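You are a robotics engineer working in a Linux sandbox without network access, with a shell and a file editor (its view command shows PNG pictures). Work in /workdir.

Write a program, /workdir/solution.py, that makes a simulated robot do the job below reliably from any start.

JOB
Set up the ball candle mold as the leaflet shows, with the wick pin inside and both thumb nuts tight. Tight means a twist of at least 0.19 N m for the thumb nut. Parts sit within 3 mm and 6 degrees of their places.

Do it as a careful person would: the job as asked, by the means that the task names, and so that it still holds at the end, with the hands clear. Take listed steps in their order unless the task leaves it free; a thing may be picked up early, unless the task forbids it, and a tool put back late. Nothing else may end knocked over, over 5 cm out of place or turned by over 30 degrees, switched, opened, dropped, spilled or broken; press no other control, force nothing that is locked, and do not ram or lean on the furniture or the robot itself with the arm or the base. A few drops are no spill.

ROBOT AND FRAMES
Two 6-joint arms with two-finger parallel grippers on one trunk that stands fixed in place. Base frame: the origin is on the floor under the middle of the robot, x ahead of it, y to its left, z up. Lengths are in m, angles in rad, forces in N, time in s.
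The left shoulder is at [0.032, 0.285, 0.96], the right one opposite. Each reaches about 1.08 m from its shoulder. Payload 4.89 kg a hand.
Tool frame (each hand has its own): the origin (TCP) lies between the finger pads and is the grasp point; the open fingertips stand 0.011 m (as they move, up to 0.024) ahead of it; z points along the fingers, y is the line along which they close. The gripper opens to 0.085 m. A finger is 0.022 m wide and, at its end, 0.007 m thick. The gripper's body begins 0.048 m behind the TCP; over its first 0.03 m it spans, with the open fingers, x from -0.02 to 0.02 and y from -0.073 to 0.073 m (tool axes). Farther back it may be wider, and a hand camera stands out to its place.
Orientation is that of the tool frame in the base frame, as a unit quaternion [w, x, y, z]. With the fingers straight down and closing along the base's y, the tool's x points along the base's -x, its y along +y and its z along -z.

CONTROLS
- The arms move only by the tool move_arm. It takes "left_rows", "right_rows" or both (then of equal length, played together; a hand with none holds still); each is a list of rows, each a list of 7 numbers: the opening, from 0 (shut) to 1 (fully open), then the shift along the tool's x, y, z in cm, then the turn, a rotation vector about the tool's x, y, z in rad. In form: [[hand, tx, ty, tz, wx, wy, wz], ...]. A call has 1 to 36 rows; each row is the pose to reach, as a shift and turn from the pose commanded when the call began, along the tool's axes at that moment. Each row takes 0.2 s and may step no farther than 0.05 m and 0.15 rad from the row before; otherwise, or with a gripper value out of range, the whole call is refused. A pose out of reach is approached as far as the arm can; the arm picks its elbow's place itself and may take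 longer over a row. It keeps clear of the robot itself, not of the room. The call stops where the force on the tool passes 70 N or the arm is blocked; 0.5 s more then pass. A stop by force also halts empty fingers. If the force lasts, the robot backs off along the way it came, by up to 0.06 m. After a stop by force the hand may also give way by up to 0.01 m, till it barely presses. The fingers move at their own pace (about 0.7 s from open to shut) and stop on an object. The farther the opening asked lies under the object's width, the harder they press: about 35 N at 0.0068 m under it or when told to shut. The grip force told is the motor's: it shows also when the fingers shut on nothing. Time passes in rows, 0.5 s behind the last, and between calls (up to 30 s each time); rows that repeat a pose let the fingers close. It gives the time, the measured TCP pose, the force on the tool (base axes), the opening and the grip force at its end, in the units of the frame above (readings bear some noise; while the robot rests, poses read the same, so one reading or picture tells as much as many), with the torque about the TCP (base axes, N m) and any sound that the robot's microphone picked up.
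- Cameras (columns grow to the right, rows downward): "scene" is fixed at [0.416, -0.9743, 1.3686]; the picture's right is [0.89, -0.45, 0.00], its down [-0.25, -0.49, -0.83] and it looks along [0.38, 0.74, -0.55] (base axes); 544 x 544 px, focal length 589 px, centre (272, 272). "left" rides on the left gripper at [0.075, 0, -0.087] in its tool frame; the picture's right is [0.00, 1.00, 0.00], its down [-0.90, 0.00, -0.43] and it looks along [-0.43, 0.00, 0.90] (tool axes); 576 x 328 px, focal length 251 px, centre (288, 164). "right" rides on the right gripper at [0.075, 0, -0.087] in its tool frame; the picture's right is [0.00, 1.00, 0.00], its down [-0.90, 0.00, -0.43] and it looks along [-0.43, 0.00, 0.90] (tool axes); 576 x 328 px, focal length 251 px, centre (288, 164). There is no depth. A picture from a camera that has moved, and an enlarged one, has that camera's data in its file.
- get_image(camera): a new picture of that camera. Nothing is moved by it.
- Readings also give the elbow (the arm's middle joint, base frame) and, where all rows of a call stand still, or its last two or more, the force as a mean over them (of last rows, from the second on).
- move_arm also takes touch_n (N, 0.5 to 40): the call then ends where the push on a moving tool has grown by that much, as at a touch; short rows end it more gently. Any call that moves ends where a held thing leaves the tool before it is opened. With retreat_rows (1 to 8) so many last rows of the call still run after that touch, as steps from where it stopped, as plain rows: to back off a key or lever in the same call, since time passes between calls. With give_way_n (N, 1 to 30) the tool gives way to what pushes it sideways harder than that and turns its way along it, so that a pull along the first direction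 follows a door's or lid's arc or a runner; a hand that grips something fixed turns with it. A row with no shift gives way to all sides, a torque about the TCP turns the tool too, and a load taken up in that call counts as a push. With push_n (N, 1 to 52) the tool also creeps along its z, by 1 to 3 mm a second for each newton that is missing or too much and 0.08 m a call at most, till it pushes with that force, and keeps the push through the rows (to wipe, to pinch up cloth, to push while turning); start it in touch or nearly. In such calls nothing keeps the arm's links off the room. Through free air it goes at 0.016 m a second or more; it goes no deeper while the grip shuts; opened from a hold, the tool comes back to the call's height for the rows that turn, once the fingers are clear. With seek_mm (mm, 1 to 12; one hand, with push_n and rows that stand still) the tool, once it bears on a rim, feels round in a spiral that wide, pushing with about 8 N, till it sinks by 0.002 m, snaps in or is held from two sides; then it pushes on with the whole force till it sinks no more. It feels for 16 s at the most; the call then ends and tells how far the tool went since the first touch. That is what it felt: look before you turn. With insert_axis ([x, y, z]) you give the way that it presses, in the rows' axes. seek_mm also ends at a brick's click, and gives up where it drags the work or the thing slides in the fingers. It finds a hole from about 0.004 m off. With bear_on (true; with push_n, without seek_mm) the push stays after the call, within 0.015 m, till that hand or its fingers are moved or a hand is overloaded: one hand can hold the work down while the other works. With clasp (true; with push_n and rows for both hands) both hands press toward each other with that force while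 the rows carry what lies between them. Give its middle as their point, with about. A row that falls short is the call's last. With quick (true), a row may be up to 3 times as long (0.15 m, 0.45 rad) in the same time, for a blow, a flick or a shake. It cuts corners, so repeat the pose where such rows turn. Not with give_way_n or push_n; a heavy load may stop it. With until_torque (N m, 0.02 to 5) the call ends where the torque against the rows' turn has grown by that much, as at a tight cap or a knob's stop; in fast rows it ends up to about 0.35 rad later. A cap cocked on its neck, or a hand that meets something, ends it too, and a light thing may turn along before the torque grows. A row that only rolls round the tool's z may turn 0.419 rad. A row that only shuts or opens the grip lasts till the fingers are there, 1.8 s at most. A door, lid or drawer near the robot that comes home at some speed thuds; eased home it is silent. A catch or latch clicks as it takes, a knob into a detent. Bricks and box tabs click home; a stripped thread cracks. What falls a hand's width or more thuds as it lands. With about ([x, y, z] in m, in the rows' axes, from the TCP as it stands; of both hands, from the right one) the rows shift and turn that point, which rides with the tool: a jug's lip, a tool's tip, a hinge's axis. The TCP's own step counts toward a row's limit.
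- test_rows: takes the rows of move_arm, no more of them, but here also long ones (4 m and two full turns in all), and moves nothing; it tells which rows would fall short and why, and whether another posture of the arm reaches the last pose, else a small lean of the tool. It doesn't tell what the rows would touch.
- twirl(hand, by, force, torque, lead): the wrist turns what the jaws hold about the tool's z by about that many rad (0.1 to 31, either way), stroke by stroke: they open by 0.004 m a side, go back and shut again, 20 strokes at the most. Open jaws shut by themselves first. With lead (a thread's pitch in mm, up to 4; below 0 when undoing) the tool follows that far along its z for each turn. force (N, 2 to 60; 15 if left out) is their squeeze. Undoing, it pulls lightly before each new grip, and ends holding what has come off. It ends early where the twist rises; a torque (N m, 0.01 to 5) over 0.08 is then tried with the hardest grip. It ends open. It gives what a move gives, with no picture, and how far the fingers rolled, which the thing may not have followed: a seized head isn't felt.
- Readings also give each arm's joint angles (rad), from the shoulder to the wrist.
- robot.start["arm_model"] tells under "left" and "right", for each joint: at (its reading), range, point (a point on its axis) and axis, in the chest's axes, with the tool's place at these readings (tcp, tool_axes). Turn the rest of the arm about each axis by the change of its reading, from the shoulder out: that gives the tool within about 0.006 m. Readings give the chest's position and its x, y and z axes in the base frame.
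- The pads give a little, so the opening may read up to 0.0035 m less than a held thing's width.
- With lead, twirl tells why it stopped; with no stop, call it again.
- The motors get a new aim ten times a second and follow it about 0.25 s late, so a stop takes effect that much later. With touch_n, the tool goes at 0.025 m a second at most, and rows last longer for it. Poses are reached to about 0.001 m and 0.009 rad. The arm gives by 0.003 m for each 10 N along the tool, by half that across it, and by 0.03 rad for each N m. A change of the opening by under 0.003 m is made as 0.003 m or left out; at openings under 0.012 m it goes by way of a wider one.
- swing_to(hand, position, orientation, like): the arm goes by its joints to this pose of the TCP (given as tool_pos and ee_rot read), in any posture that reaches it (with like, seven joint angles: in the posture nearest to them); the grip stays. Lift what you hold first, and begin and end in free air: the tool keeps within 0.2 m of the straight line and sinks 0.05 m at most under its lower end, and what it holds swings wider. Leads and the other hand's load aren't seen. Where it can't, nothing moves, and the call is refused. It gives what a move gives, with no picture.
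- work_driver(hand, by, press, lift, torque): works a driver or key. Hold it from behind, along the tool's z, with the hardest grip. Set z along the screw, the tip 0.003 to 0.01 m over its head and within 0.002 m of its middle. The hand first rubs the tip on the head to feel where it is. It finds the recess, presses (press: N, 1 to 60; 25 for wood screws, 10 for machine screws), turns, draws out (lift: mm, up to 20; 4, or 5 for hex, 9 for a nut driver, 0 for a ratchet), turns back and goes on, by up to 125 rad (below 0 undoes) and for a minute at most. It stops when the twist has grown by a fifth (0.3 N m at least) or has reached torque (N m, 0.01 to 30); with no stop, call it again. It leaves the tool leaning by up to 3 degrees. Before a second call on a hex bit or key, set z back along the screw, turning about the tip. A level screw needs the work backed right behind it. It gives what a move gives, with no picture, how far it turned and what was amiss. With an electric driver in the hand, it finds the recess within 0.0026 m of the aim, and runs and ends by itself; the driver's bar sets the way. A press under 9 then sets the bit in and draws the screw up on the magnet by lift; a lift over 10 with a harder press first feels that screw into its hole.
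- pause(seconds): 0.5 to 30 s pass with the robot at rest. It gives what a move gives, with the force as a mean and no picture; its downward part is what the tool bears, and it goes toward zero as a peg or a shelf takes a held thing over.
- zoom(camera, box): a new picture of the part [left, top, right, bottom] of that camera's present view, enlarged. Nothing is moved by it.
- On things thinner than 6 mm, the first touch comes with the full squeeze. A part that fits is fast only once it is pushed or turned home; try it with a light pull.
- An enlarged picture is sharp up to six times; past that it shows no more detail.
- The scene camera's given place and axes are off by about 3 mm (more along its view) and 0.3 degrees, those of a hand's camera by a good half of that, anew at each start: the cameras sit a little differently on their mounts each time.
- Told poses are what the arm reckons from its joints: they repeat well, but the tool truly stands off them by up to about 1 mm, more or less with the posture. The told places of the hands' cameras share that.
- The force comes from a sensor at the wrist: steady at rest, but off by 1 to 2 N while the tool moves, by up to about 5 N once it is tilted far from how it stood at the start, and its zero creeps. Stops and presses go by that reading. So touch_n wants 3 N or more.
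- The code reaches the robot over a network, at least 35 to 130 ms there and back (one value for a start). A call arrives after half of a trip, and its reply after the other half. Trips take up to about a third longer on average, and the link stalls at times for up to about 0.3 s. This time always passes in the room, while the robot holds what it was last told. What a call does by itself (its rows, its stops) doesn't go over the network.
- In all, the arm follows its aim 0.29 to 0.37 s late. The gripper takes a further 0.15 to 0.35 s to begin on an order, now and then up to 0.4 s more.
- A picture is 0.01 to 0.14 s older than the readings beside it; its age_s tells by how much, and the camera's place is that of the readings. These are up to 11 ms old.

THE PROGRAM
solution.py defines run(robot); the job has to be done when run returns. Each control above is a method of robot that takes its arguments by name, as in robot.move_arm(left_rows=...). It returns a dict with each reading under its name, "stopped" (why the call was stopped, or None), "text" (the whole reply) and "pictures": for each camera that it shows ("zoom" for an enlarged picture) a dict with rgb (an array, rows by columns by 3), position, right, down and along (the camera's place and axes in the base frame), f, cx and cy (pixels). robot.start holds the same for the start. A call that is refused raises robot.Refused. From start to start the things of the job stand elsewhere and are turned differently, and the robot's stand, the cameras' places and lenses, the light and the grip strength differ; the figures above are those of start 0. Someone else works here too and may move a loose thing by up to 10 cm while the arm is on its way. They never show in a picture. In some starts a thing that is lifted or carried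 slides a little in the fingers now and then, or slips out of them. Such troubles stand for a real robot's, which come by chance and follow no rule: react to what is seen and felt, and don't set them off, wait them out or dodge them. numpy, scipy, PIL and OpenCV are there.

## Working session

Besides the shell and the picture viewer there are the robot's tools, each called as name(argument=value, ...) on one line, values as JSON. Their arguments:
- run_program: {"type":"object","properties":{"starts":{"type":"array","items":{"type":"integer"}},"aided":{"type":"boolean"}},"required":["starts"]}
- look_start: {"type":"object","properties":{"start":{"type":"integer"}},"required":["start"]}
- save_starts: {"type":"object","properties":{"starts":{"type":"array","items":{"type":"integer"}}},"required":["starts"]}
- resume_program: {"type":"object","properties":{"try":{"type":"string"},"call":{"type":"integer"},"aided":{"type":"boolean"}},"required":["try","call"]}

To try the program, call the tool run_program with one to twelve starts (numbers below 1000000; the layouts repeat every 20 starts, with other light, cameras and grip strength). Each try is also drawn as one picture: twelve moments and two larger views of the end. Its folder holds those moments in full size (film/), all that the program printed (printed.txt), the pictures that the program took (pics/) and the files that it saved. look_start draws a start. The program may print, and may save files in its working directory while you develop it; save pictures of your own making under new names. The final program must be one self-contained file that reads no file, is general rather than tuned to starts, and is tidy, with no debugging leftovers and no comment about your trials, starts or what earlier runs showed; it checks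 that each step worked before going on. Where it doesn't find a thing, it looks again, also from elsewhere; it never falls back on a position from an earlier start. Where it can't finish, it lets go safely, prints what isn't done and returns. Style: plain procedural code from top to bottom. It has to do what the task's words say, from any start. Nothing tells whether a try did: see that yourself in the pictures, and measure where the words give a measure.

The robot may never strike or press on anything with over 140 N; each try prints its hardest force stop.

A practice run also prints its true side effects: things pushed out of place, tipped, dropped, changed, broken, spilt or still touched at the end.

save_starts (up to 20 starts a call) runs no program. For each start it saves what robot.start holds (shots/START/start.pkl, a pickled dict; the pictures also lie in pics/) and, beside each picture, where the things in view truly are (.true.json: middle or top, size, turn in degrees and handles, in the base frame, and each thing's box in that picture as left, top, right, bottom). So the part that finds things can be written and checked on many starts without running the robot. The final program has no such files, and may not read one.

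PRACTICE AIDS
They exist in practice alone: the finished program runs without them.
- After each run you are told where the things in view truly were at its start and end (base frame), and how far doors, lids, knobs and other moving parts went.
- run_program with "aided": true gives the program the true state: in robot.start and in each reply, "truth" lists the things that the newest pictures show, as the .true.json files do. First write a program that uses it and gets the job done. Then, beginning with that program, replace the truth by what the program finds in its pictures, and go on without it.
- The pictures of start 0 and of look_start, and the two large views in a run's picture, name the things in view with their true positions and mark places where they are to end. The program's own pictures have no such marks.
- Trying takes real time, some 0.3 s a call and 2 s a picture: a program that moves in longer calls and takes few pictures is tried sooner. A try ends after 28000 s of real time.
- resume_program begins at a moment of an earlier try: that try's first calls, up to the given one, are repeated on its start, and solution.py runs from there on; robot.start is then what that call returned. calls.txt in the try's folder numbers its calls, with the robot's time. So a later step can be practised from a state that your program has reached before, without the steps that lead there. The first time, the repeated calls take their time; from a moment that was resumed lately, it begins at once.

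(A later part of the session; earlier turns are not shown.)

```bash
cd /workdir && cat src/a_head.py src/b_shapes.py
```

```text
"""Sets up the ball candle mold: lower half, wick pin, gasket, dome, two thumb nuts, pouring cup.

Parts are found by fitting their outlines to the hand cameras' pictures. Each is measured again in
the hand, lowered by touch and checked in its place; one that has moved or fallen is sought anew.
Poses are 4 x 4 matrices in the base frame. A part's own z axis points up as it sits in the mold.
"""
from types import SimpleNamespace

import cv2
import numpy as np
from scipy import ndimage
from scipy.spatial import cKDTree
from scipy.spatial.transform import Rotation

MM = 0.001
BENCH, BENCH_FRONT, WALL = 0.74, 0.70, 0.996
STUD = 0.055
UP = np.array([0.0, 0.0, 1.0])
RNG = np.random.default_rng(0)


# ---------------------------------------------------------------- poses

def pose(position=(0, 0, 0), turn=(0, 0, 0)):
    """The pose with that position and that rotation vector."""
    result = np.eye(4)
    result[:3, :3] = Rotation.from_rotvec(np.array(turn, float)).as_matrix()
    result[:3, 3] = position
    return result


def moved(old, shift=(0, 0, 0), turn=(0, 0, 0)):
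    """A pose shifted, and turned about its own origin, along the base axes."""
    result = pose(turn=turn) @ old
    result[:3, 3] = old[:3, 3] + shift
    return result


def to_base(frame, points):
    return points @ frame[:3, :3].T + frame[:3, 3]


def to_frame(frame, points):
    return (points - frame[:3, 3]) @ frame[:3, :3]


def unit(vectors):
    return vectors / (np.linalg.norm(vectors, axis=-1, keepdims=True) + 1e-12)


def turn_between(a, b):
    """The rotation vector, in base axes, that takes pose a to pose b."""
    return Rotation.from_matrix(b[:3, :3] @ a[:3, :3].T).as_rotvec()


def tilt_of(frame):
    return float(np.arccos(np.clip(frame[2, 2], -1, 1)))


# ---------------------------------------------------------------- shapes of the things (mm)

def along(line, step):
    """Evenly spaced points on a polyline, and its direction at each."""
    line = np.array(line, float)
    run = np.append(0, np.cumsum(np.linalg.norm(np.diff(line, axis=0), axis=1)))
    count = max(1, round(run[-1] / step))
    at = (np.arange(count) + 0.5) * run[-1] / count
    points = np.stack([np.interp(at, run, column) for column in line.T], 1)
    return points, unit(np.diff(line, axis=0))[np.searchsorted(run, at) - 1]


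def arc(radius, start=0, end=360, centre=(0, 0)):
    angles = np.radians(np.linspace(start, end, 73))
    return [(centre[0] + radius * np.cos(a), centre[1] + radius * np.sin(a)) for a in angles]


def oblong(x0, x1, y0, y1):
    return [(x0, y0), (x1, y0), (x1, y1), (x0, y1), (x0, y0)]


def level(line, z):
    return [(x, y, z) for x, y in line]


def ring(radius, z, x=0, y=0):
    return level(arc(radius, centre=(x, y)), z)


def within(polygon, u, v):
    """Which of the points (u, v) lie inside the polygon."""
    raster = np.zeros((1200, 1200), np.uint8)
    cv2.fillPoly(raster, [np.int32(np.round(np.array(polygon) * 5) + 600)], 1)
    return raster[np.int32(np.round(v * 5)) + 600, np.int32(np.round(u * 5)) + 600] > 0


def shape(edges, lathes, slabs, step, colour=None, is_round=False, rests=()):
    """A thing's model, in m. It is made of sharp edges, turned bodies (x, profile, the stretches of the
    profile that show as outlines) and flat bodies (outline, holes, bottom, top). Rests are the tilts
    at which it can lie on a level top when it is not upright."""
    points, tangents = map(np.vstack, zip(*[along(edge, step) for edge in edges]))
    walls = np.zeros((0, 5))
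    for x, _, stretches in lathes:
        for stretch in stretches:
            spots, ways = along(stretch, step)
            walls = np.vstack([walls, np.column_stack([np.full(len(spots), x), spots, ways])])
    low = np.minimum(points.min(0), 0) - 3
    high = np.maximum(points.max(0), walls[:, 2].max(initial=0) * UP) + 3
    gx, gy, gz = np.meshgrid(*[np.arange(a, b, 0.5) for a, b in zip(low, high)], indexing="ij", sparse=True)
    solid = np.zeros((gx.size, gy.size, gz.size), bool)
    for x, profile, _ in lathes:
        solid |= within(profile, np.minimum(np.hypot(gx - x, gy), 100), gz)
    for border, holes, bottom, top in slabs:
        face = within(border, gx, gy)
        for hole in holes:
            face &= ~within(hole, gx, gy)
        solid |= face & (gz >= bottom) & (gz <= top)
    core = ndimage.binary_erosion(solid)
    skin = RNG.permutation(np.argwhere(solid & ~core)) * 0.5 + low
    skin = skin[np.sort(np.unique(np.floor(skin / (1.6 * step)), axis=0, return_index=True)[1])]
    return SimpleNamespace(points=points * MM, tangents=tangents, walls=walls * [MM, MM, MM, 1, 1], rounding=0.0,
                           core=core, skin=skin * MM, low=low * MM, middle=(low + high) / 2 * MM,
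                           size=np.linalg.norm(points - (low + high) / 2, axis=1).max() * MM,
                           colour=colour, is_round=is_round, rests=rests)


def make_shapes():
    studs = (-STUD / MM, STUD / MM)
    plate, board = oblong(-75, 75, -45, 45), oblong(-95, 95, -73.5, 73.5)
    rails = [oblong(x - 4, x + 4, -64.5, 6.5) for x in (-26, 26)]
    sockets = [(arc(13, centre=(60, 48.5)), [arc(9, centre=(60, 48.5))], 5, 13),
               (arc(11, centre=(8, 48.5)), [arc(8, centre=(8, 48.5))], 5, 8)]
    pegs = [(arc(2.5, centre=(x, 48.5)), [], 5, 15) for x in (-75, -33)]
    flange = arc(39, 15, 165) + [(-65, 10), (-65, -10)] + arc(39, 195, 345) + [(65, -10), (65, 10), (37.7, 10.1)]
    holes = [arc(3.8, centre=(x, 0)) for x in studs]
    post = [(0, 13), (8, 13), (8, 44), (2.7, 44), (2.7, 61), (2.1, 62), (0, 62)]
    bowl = [(0, 0), (17, 0), *arc(31, -57, -7, (0, 34)), (31, 34), *arc(28, 0, -74, (0, 34)), (7.8, 3), (0, 3)]
    dome = [(31, 0), *arc(31, 7, 67), (12, 42), (9, 42), *arc(28, 71, 0)]
    pin = [(0, 0), (7, 0), (7, 2.5), (1.5, 2.5), (1.5, 105), (0.6, 108), (0, 108)]
    nut = [(3.2, 0), (7, 0), (7, 14), (12.4, 14), (12.4, 25), (11.5, 26), (3.2, 26)]
    cup = [(6, 0), (8.3, 0), (8.3, 8), (12.2, 8), (24, 26), (24, 35), (21.8, 35), (21.8, 26), (6, 8)]
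    shapes = {
        "stand": shape([level(plate, 12.6), level(plate[1:3], 3.2), level(plate[3:], 3.2)]
                       + [ring(7.9, 43.8, x) for x in studs],
                       [(x, post, [post[1:3], post[3:5]]) for x in studs], [(plate, [], 2, 12.5)], 2.5, "teal"),
        "board": shape([level(board, 4.6)] + [level(rail, 14) for rail in rails] + [ring(11, 8, 8, 48.5)],
                       [], [(board, [], 0, 5)] + [(rail, [], 5, 14) for rail in rails] + sockets + pegs, 3.0),
        "lower half": shape([level(line, z) for line in [flange] + holes for z in (30.5, 33.7)]
                            + [ring(28.2, 33.8), ring(7.8, 6.6), ring(17, 0)], [(0, bowl, [bowl[1:75]])],
                            [(flange, holes + [arc(28)], 30, 34)], 2.5, "steel", False, (0.95, np.pi)),
        "wick pin": shape([ring(7, 0.3), ring(7, 2.5)], [(0, pin, [pin[3:6]])], [], 1.5, None, True, (1.52,)),
        "gasket": shape([level(line, z) for line in [flange, arc(28.1)] + holes for z in (0.5, 2.7)],
                        [], [(flange, holes + [arc(28)], 0, 3)], 2.5, "red"),
        "dome": shape([level(line, z) for line in [flange] + holes for z in (0.6, 3.7)]
                      + [ring(30.7, 4), ring(12, 28.5), ring(12, 41.9), ring(8.8, 41.6), ring(28, 0)],
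                      [(0, dome, [dome[1:75]])], [(flange, holes + [arc(28)], 0, 4)], 2.5, "steel", False,
                      (2.18, np.pi)),
        "first nut": shape([ring(11.6, 26), ring(12.4, 14.5), ring(3.2, 26), ring(7, 0), ring(3.2, 0)],
                           [(0, nut, [nut[1:3], nut[3:5]])], [], 1.0, "gold", True, (1.57, 1.2, np.pi)),
        "cup": shape([ring(24, 35), ring(21.8, 35), ring(24, 26), ring(21.8, 26.5), ring(6, 8.7), ring(8.3, 0),
                      ring(6, 0)], [(0, cup, [cup[1:3], cup[3:6]])], [], 1.5, "gold", True, (1.03, np.pi)),
    }
    shapes["second nut"] = shapes["first nut"]
    shapes["stand"].rounding = 1.1 * MM * np.isclose(shapes["stand"].points[:, 2], 12.6 * MM)
    shapes["wick pin"].size = 0.055
    return shapes


def fingertip(width):
    """How far the fingertips stand ahead of the TCP at that opening."""
    return 0.024 - 0.05685 + np.sqrt(0.05715 ** 2 - (width / 2 - 0.0058) ** 2)


def in_hand(points, width, margin):
    """Which points (tool frame) lie within the margin of the fingers, their links, the body or the camera."""
    x, y, z = points[..., 0], np.abs(points[..., 1]), points[..., 2]
    out, back, inner = y - width / 2, fingertip(width) - z, min(margin, 0.002)
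    finger = (np.abs(x) < 0.011 + margin) & (back > -margin) & (back < 0.05) & (out > -inner) \
        & (out < 0.007 + 0.4 * back + margin)
    margin *= 2
    links = (np.abs(x) < 0.02 + margin) & (back > 0.037 - margin) & (z > -0.1) & (y < 0.073 + margin) \
        & (out < 0.02 + 1.2 * (back - 0.037) + margin) \
        & ((out > -inner - (back - 0.037) * width / 0.085) | (z < margin - 0.048))
    body = (np.hypot(x, y) < 0.04 + margin) & (z < margin - 0.098) & (z > -0.3)
    boxes = (np.abs(x - 0.019) < 0.078 + margin) & (y < 0.018 + margin) & (np.abs(z + 0.105) < 0.021 + margin)
    return finger | links | body | boxes
```

```bash
cd /workdir && cat src/c_vision.py
```

```text
# ---------------------------------------------------------------- fitting shapes to pictures

def make_view(picture, camera, hands):
    """A picture with its camera's pose, its gradients and the hands (pose, opening) that may hide things."""
    rgb = np.asarray(picture["rgb"], np.float32)
    smooth = cv2.GaussianBlur(rgb, (0, 0), 0.7)
    grey = smooth.mean(2, keepdims=True)
    layers = grey + 2.0 * (smooth - grey)
    light = 32 * (cv2.GaussianBlur(grey, (0, 0), 8)[..., None] + 25)
    red, green, blue = np.log(smooth + 4).transpose(2, 0, 1)
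    warm, deep = red - green, green - blue
    colours = {"teal": warm < -0.1, "red": (warm > 0.55) & (deep < warm), "gold": (deep > 0.75) & (warm < 0.75),
               "steel": np.abs(warm - 0.06) < 0.14, None: np.ones(warm.shape, bool)}
    return SimpleNamespace(rgb=rgb, camera=camera, hands=hands, f=picture["f"], colours=colours,
                           centre=np.array([picture["cx"], picture["cy"]]) - 0.5, size=np.array(rgb.shape[1::-1]),
                           du=cv2.Scharr(layers, -1, 1, 0) / light, dv=cv2.Scharr(layers, -1, 0, 1) / light)


def project(view, points):
    local = to_frame(view.camera, points)
    return local[..., :2] / np.maximum(local[..., 2:], 0.01) * view.f + view.centre


def lookup(view, layer, points):
    """The layer's values where the points show, and zero off the picture."""
    u, v = np.moveaxis(np.int32(np.clip(project(view, points) + 1.5, 0, view.size + 1)), -1, 0)
    return np.pad(layer, 1)[v, u]


def behind(eye, points, things):
    """Which points are hidden from the eye by the things (shape, pose)."""
    hidden, ways = np.zeros(len(points), bool), unit(eye - points)
    steps = np.cumsum(np.linspace(0.6, 2.0, 80))[:, None] * MM
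    for model, place in things:
        to_middle = to_base(place, model.middle) - points
        near = np.flatnonzero(~hidden & (np.linalg.norm(np.cross(to_middle, ways), axis=1) < model.size + 0.01))
        starts, slopes = to_frame(place, points[near]) - model.low, ways[near] @ place[:3, :3]
        cells = np.int32((starts[:, None] + slopes[:, None] * steps) / (0.5 * MM) + 0.5)
        hidden[near] = model.core[tuple(np.clip(cells, 0, np.array(model.core.shape) - 1).T)].any(0)
    return hidden


def visible(view, points, things):
    pixels, eye = project(view, points), view.camera[:3, 3]
    seen = ((pixels > 3) & (pixels < view.size - 4)).all(1)
    seen[seen] = ~behind(eye, points[seen], things)
    for tool, width in view.hands:
        starts, end = to_frame(tool, points[seen])[:, None], to_frame(tool, eye)
        rays = starts + (end - 0.03 * unit(end - starts) - starts) * np.linspace(0.02, 1, 60)[:, None]
        seen[seen] = ~in_hand(rays, width, 0.5 * MM).any(1)
    return seen


def outline(model, place, eye):
    """Points on the sharp edges and on the outlines of round walls as seen from the eye, each with
    the normal of the plane through the eye that touches the edge there."""
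    x, radius, z, way_r, way_z = model.walls.T
    ex, ey, ez = to_frame(place, eye)
    outward = np.cross(model.tangents, UP)
    facing = (outward * ([ex, ey, ez] - model.points)).sum(1) > 0
    points, tangents = [model.points - outward * (model.rounding * facing)[:, None]], [model.tangents]
    cosine = (radius + way_r / way_z * (ez - z)) / np.hypot(ex - x, ey)
    for side in (-1, 1):
        angle = np.arctan2(ey, ex - x) + side * np.arccos(np.clip(cosine, -1, 1))
        c, s, real = np.cos(angle), np.sin(angle), np.abs(cosine) < 0.95
        points.append(np.column_stack([x + radius * c, radius * s, z])[real])
        tangents.append(np.column_stack([way_r * c, way_r * s, way_z])[real])
    points = to_base(place, np.vstack(points))
    return points, unit(np.cross(np.vstack(tangents) @ place[:3, :3].T, points - eye))


def edge_strength(slope):
    return slope ** 2 / (slope ** 2 + 0.03 ** 2)


def edge_matches(view, model, place, others, span):
    """The visible outline points and their normals; for each the offsets (m) and strengths of the best
    picture edges within the span, and the size of a pixel there."""
    points, normals = outline(model, place, view.camera[:3, 3])
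    seen = visible(view, points, [(model, place), *others])
    points, normals = points[seen], normals[seen]
    if len(points) == 0:
        return points, normals, np.zeros((0, 4)), np.zeros((0, 4)), np.zeros(0)
    across = normals @ view.camera[:3, :2]
    pixel = to_frame(view.camera, points)[:, 2] * np.linalg.norm(across, axis=1) / view.f
    across = unit(across)[:, None]
    sideways = across[..., ::-1] * [1, -1]
    count = int(min(span / pixel.mean(), 60)) + 3
    spots = project(view, points)[:, None] + np.arange(-count, count + 1)[:, None] * across
    du, dv = (sum(cv2.remap(layer, np.float32(spots + k * sideways), None, cv2.INTER_LINEAR)
                  for k in (-1.2, 0, 1.2)) / 3 for layer in (view.du, view.dv))
    slope, askew = (np.linalg.norm(du * way[..., :1] + dv * way[..., 1:], axis=2) for way in (across, sideways))
    before, here, after = slope[:, :-2], slope[:, 1:-1], slope[:, 2:]
    peaks = np.maximum(here - 2 * askew[:, 1:-1], 0) * ((here > before) & (here >= after))
    offsets = np.arange(1 - count, count) + (after - before) / (2 * np.maximum(2 * here - before - after, 1e-6))
    best = np.argsort(-peaks, axis=1)[:, :4]
    return (points, normals, np.take_along_axis(offsets, best, 1) * pixel[:, None],
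            edge_strength(np.take_along_axis(peaks, best, 1)), pixel)


def levers(points, normals, frame):
    """How far the points move along their normals with each shift and turn of the frame."""
    normals = normals @ frame[:3, :3]
    return np.hstack([normals, np.cross(to_frame(frame, points), normals)])


def best_step(matches, slack, gone, span, tries):
    """The change of the unknowns that brings most outline points onto picture edges, sought from many
    random beginnings, and how well each point then lies."""
    shifts, offsets, strengths, pixel = map(np.concatenate, zip(*matches))
    steps = RNG.normal(size=(tries, len(slack))) * slack * np.linspace(0, 0.3 if gone.any() else 1, tries)[:, None]
    for blur in np.geomspace(max(span / 5, 0.3 * MM), 0.15 * MM, 10):
        width = np.hypot(blur, 0.5 * pixel)[:, None]
        likely = strengths * np.exp(-0.5 * ((offsets - (steps @ shifts.T)[..., None]) / width) ** 2)
        weight = 0.1 / (likely.sum(2) + 0.3) / width.T ** 2
        normal = (shifts.T * (weight * likely.sum(2))[:, None]) @ shifts + np.diag(slack ** -2)
        pull = (weight * (likely * offsets).sum(2)) @ shifts - gone / slack ** 2
        steps = np.linalg.solve(normal, pull[..., None])[..., 0]
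    near = (strengths * np.exp(-0.25 * ((offsets - (steps @ shifts.T)[..., None]) / width) ** 2)).max(2)
    best = np.argmax(near.sum(1) - 2 * (((steps + gone) / slack) ** 2).sum(1))
    return steps[best], near[best]


def fit(views, model, guess, slack, others=(), frame=None, tries=60):
    """The pose near the guess that lays the model's edges best on those of the pictures, and the share
    of its visible edges that are there. Slack is how far it may be off, as shifts (m) and turns (rad)
    of the frame: by default the base axes through its middle."""
    frame = pose(to_base(guess, model.middle)) if frame is None else frame
    slack, place, gone = np.array(slack, float), guess, np.zeros(6)
    span = 2 * slack[:3].max() + model.size * slack[3:].max() + MM
    for count, reach in ((tries, span), (tries // 2, 0.3 * span), (1, 0)):
        matches = [edge_matches(view, model, place, others, reach + MM) for view in views]
        step, near = best_step([(levers(*m[:2], frame), *m[2:]) for m in matches], slack, gone, reach, count)
        place, gone = frame @ pose(step[:3], step[3:]) @ np.linalg.inv(frame) @ place, gone + step
    return place, near.sum() / (len(near) + 20)


def fit_mount(views, model, place):
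    """From pictures of one thing on the bench, taken all round with one camera: the error of that
    camera's mount, the thing's pose and the share of its edges that are there."""
    slack = np.array([4 * MM, 4 * MM, 0.1 * MM, 1e-3, 1e-3, 0.02] + [2 * MM] * 3 + [0.003] * 3)
    mount, gone = np.eye(4), np.zeros(12)
    for count, reach in ((150, 7 * MM), (50, 2 * MM), (1, 0)):
        matches = []
        for view in views:
            points, normals, *rest = edge_matches(view, model, place, [], reach + MM)
            matches.append((np.hstack([levers(points, normals, place), -levers(points, normals, view.camera)]), *rest))
        step, near = best_step(matches, slack, gone, reach, count)
        place, mount, gone = place @ pose(step[:3], step[3:6]), mount @ pose(step[6:9], step[9:]), gone + step
        for view in views:
            view.camera = view.camera @ pose(step[6:9], step[9:])
    return mount, place, near.sum() / (len(near) + 20)


# ---------------------------------------------------------------- searching the bench

def search_layers(view, model, others):
    """Picture edges by direction (8 layers), thickened, and last the thing's colour where no other
    known thing accounts for it."""
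    pixel = (view.camera[2, 3] - BENCH) * 1.15 / view.f
    reach = cv2.getStructuringElement(cv2.MORPH_ELLIPSE, (2 * round(0.0017 / pixel) + 1,) * 2)
    layers = []
    for angle in np.arange(8) * np.pi / 8:
        c, s = np.float32([np.cos(angle), np.sin(angle)])
        slope = np.linalg.norm(view.du * c + view.dv * s, axis=2) - 2 * np.linalg.norm(view.dv * c - view.du * s, axis=2)
        layers.append(cv2.GaussianBlur(cv2.dilate(edge_strength(np.maximum(slope, 0)), reach), (0, 0), MM / pixel))
    colour = np.float32(view.colours[model.colour])
    for other, place in others:
        if model.colour and other.colour == model.colour:
            for u, v in np.clip(project(view, to_base(place, other.skin)), -99, 9999):
                cv2.circle(colour, (round(u), round(v)), round(0.003 / pixel), 0, -1)
    return np.array([*(layers - 0.6 * np.mean(layers, 0)), colour], np.float32)


def orientations(model, tilts):
    """Turns that cover every heading, and every spin that matters, at those tilts."""
    step = min(0.3, 0.0065 / model.size)
    spins = [0] if model.is_round else np.arange(-np.pi / 2, np.pi / 2, step * (1.7 if max(tilts) > 0 else 0.8))
    step *= 1 if model.is_round else 2.5
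    return [pose(turn=tilt * np.array([-np.sin(heading), np.cos(heading), 0])) @ pose(turn=spin * UP)
            for tilt in tilts for spin in spins
            for heading in np.linspace(0, 2 * np.pi, max(1, round(2 * np.pi * np.sin(tilt) / step)), endpoint=False)]


def coarse_scores(view, layers, model, turned, middles, count):
    """How well the thing, turned like that, matches the layers with its middle at each of the places."""
    middle, eye = middles.mean(0), view.camera[:3, 3]
    place = pose(middle) @ turned @ pose(-model.middle)
    points, normals = outline(model, place, eye)
    chosen = RNG.permutation(len(points))[:2 * count]
    chosen = chosen[~behind(eye, points[chosen], [(model, place)])][:count]
    across = normals[chosen] @ view.camera[:3, :2]
    layer, points = np.round(np.arctan2(across[:, 1], across[:, 0]) * 8 / np.pi).astype(int) % 8, points[chosen]
    if model.colour not in (None, "steel"):
        layer = np.append(layer, [8] * (count // 4))
        points = np.vstack([points, to_base(place, model.skin[:count // 4])])
    spots, starts = np.float32((points - middle) @ view.camera[:3, :3]), np.float32(to_frame(view.camera, middles))
    scale = view.f / (starts[:, 2:] + spots[:, 2])
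    u, v = (np.int32(np.clip((starts[:, k, None] + spots[:, k]) * scale + float(view.centre[k] + 0.5),
                             0, view.size[k] - 1)) for k in (0, 1))
    return layers[layer, v, u].sum(1) / max(len(layer), 1)


def colour_share(views, model, place, others):
    """The share of a coloured thing's visible skin that shows its colour."""
    if model.colour in (None, "steel"):
        return 1.0
    points = to_base(place, model.middle + 0.93 * (model.skin[:200] - model.middle))
    hits = np.concatenate([lookup(view, view.colours[model.colour], points[visible(view, points, others)])
                           for view in views])
    return hits.sum() / (len(hits) + 1)


def search(views, model, region, tilts, others):
    """The best poses (score, pose) of a thing lying at one of those tilts, with its middle over the region
    (y from, y to) of the bench, on the bench itself or on the other things."""
    layers = [search_layers(view, model, others) for view in views]
    grid = np.mgrid[BENCH_FRONT:WALL:0.003, region[0]:region[1]:0.003].reshape(2, -1).T
    for view, layer in zip(views, layers):
        distance = cv2.distanceTransform(np.uint8(cv2.blur(layer[8], (3, 3)) < 0.6), cv2.DIST_L2, 3)
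        spots = np.column_stack([grid, np.full(len(grid), BENCH + 0.03)])
        reach = (model.size / 2 + 0.035) * view.f / to_frame(view.camera, spots)[:, 2]
        grid = grid[lookup(view, distance, spots) < reach]
    if len(grid) == 0:
        return []
    heights = np.vstack([[[0, 0, BENCH]]] + [to_base(place, other.skin[:400]) for other, place in others])
    under = cKDTree(heights[:, :2]).query_ball_point(grid, 0.012 if max(tilts) == 0 else model.size / 2)
    support = np.array([min(heights[near, 2].max(initial=BENCH + 0.006), BENCH + 0.075) for near in under])
    feet = np.vstack([np.column_stack([grid[support >= z], np.full((support >= z).sum(), z)])
                      for z in np.arange(BENCH + 0.001, support.max() + 0.004, 0.004)])
    found = []
    for turned in orientations(model, tilts):
        middles = feet - UP * ((model.skin - model.middle) @ turned[2, :3]).min()
        for count, keep in ((16, len(feet) // 30 + 50), (70, 12)):
            scores = sum(coarse_scores(view, layer, model, turned, middles, count) for view, layer in zip(views, layers))
            best = np.argsort(-scores)[:keep]
            middles, scores = middles[best], scores[best]
        found += [(score, middle, turned) for score, middle in zip(scores, middles)]
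    tried, results = [], []
    for _, middle, turned in sorted(found, key=lambda item: -item[0]):
        if len(tried) < (6 if max(tilts) == 0 else 24) and not any(
                np.linalg.norm(middle - m) + model.size * np.linalg.norm(turn_between(t, turned)) < 0.012
                for m, t in tried):
            tried.append((middle, turned))
            place, score = fit(views, model, pose(middle) @ turned @ pose(-model.middle),
                               [0.002] * 3 + [0.004 / model.size] * 3, others, tries=24)
            results.append((score * min(1, colour_share(views, model, place, others) / 0.7), place))
    return results
```

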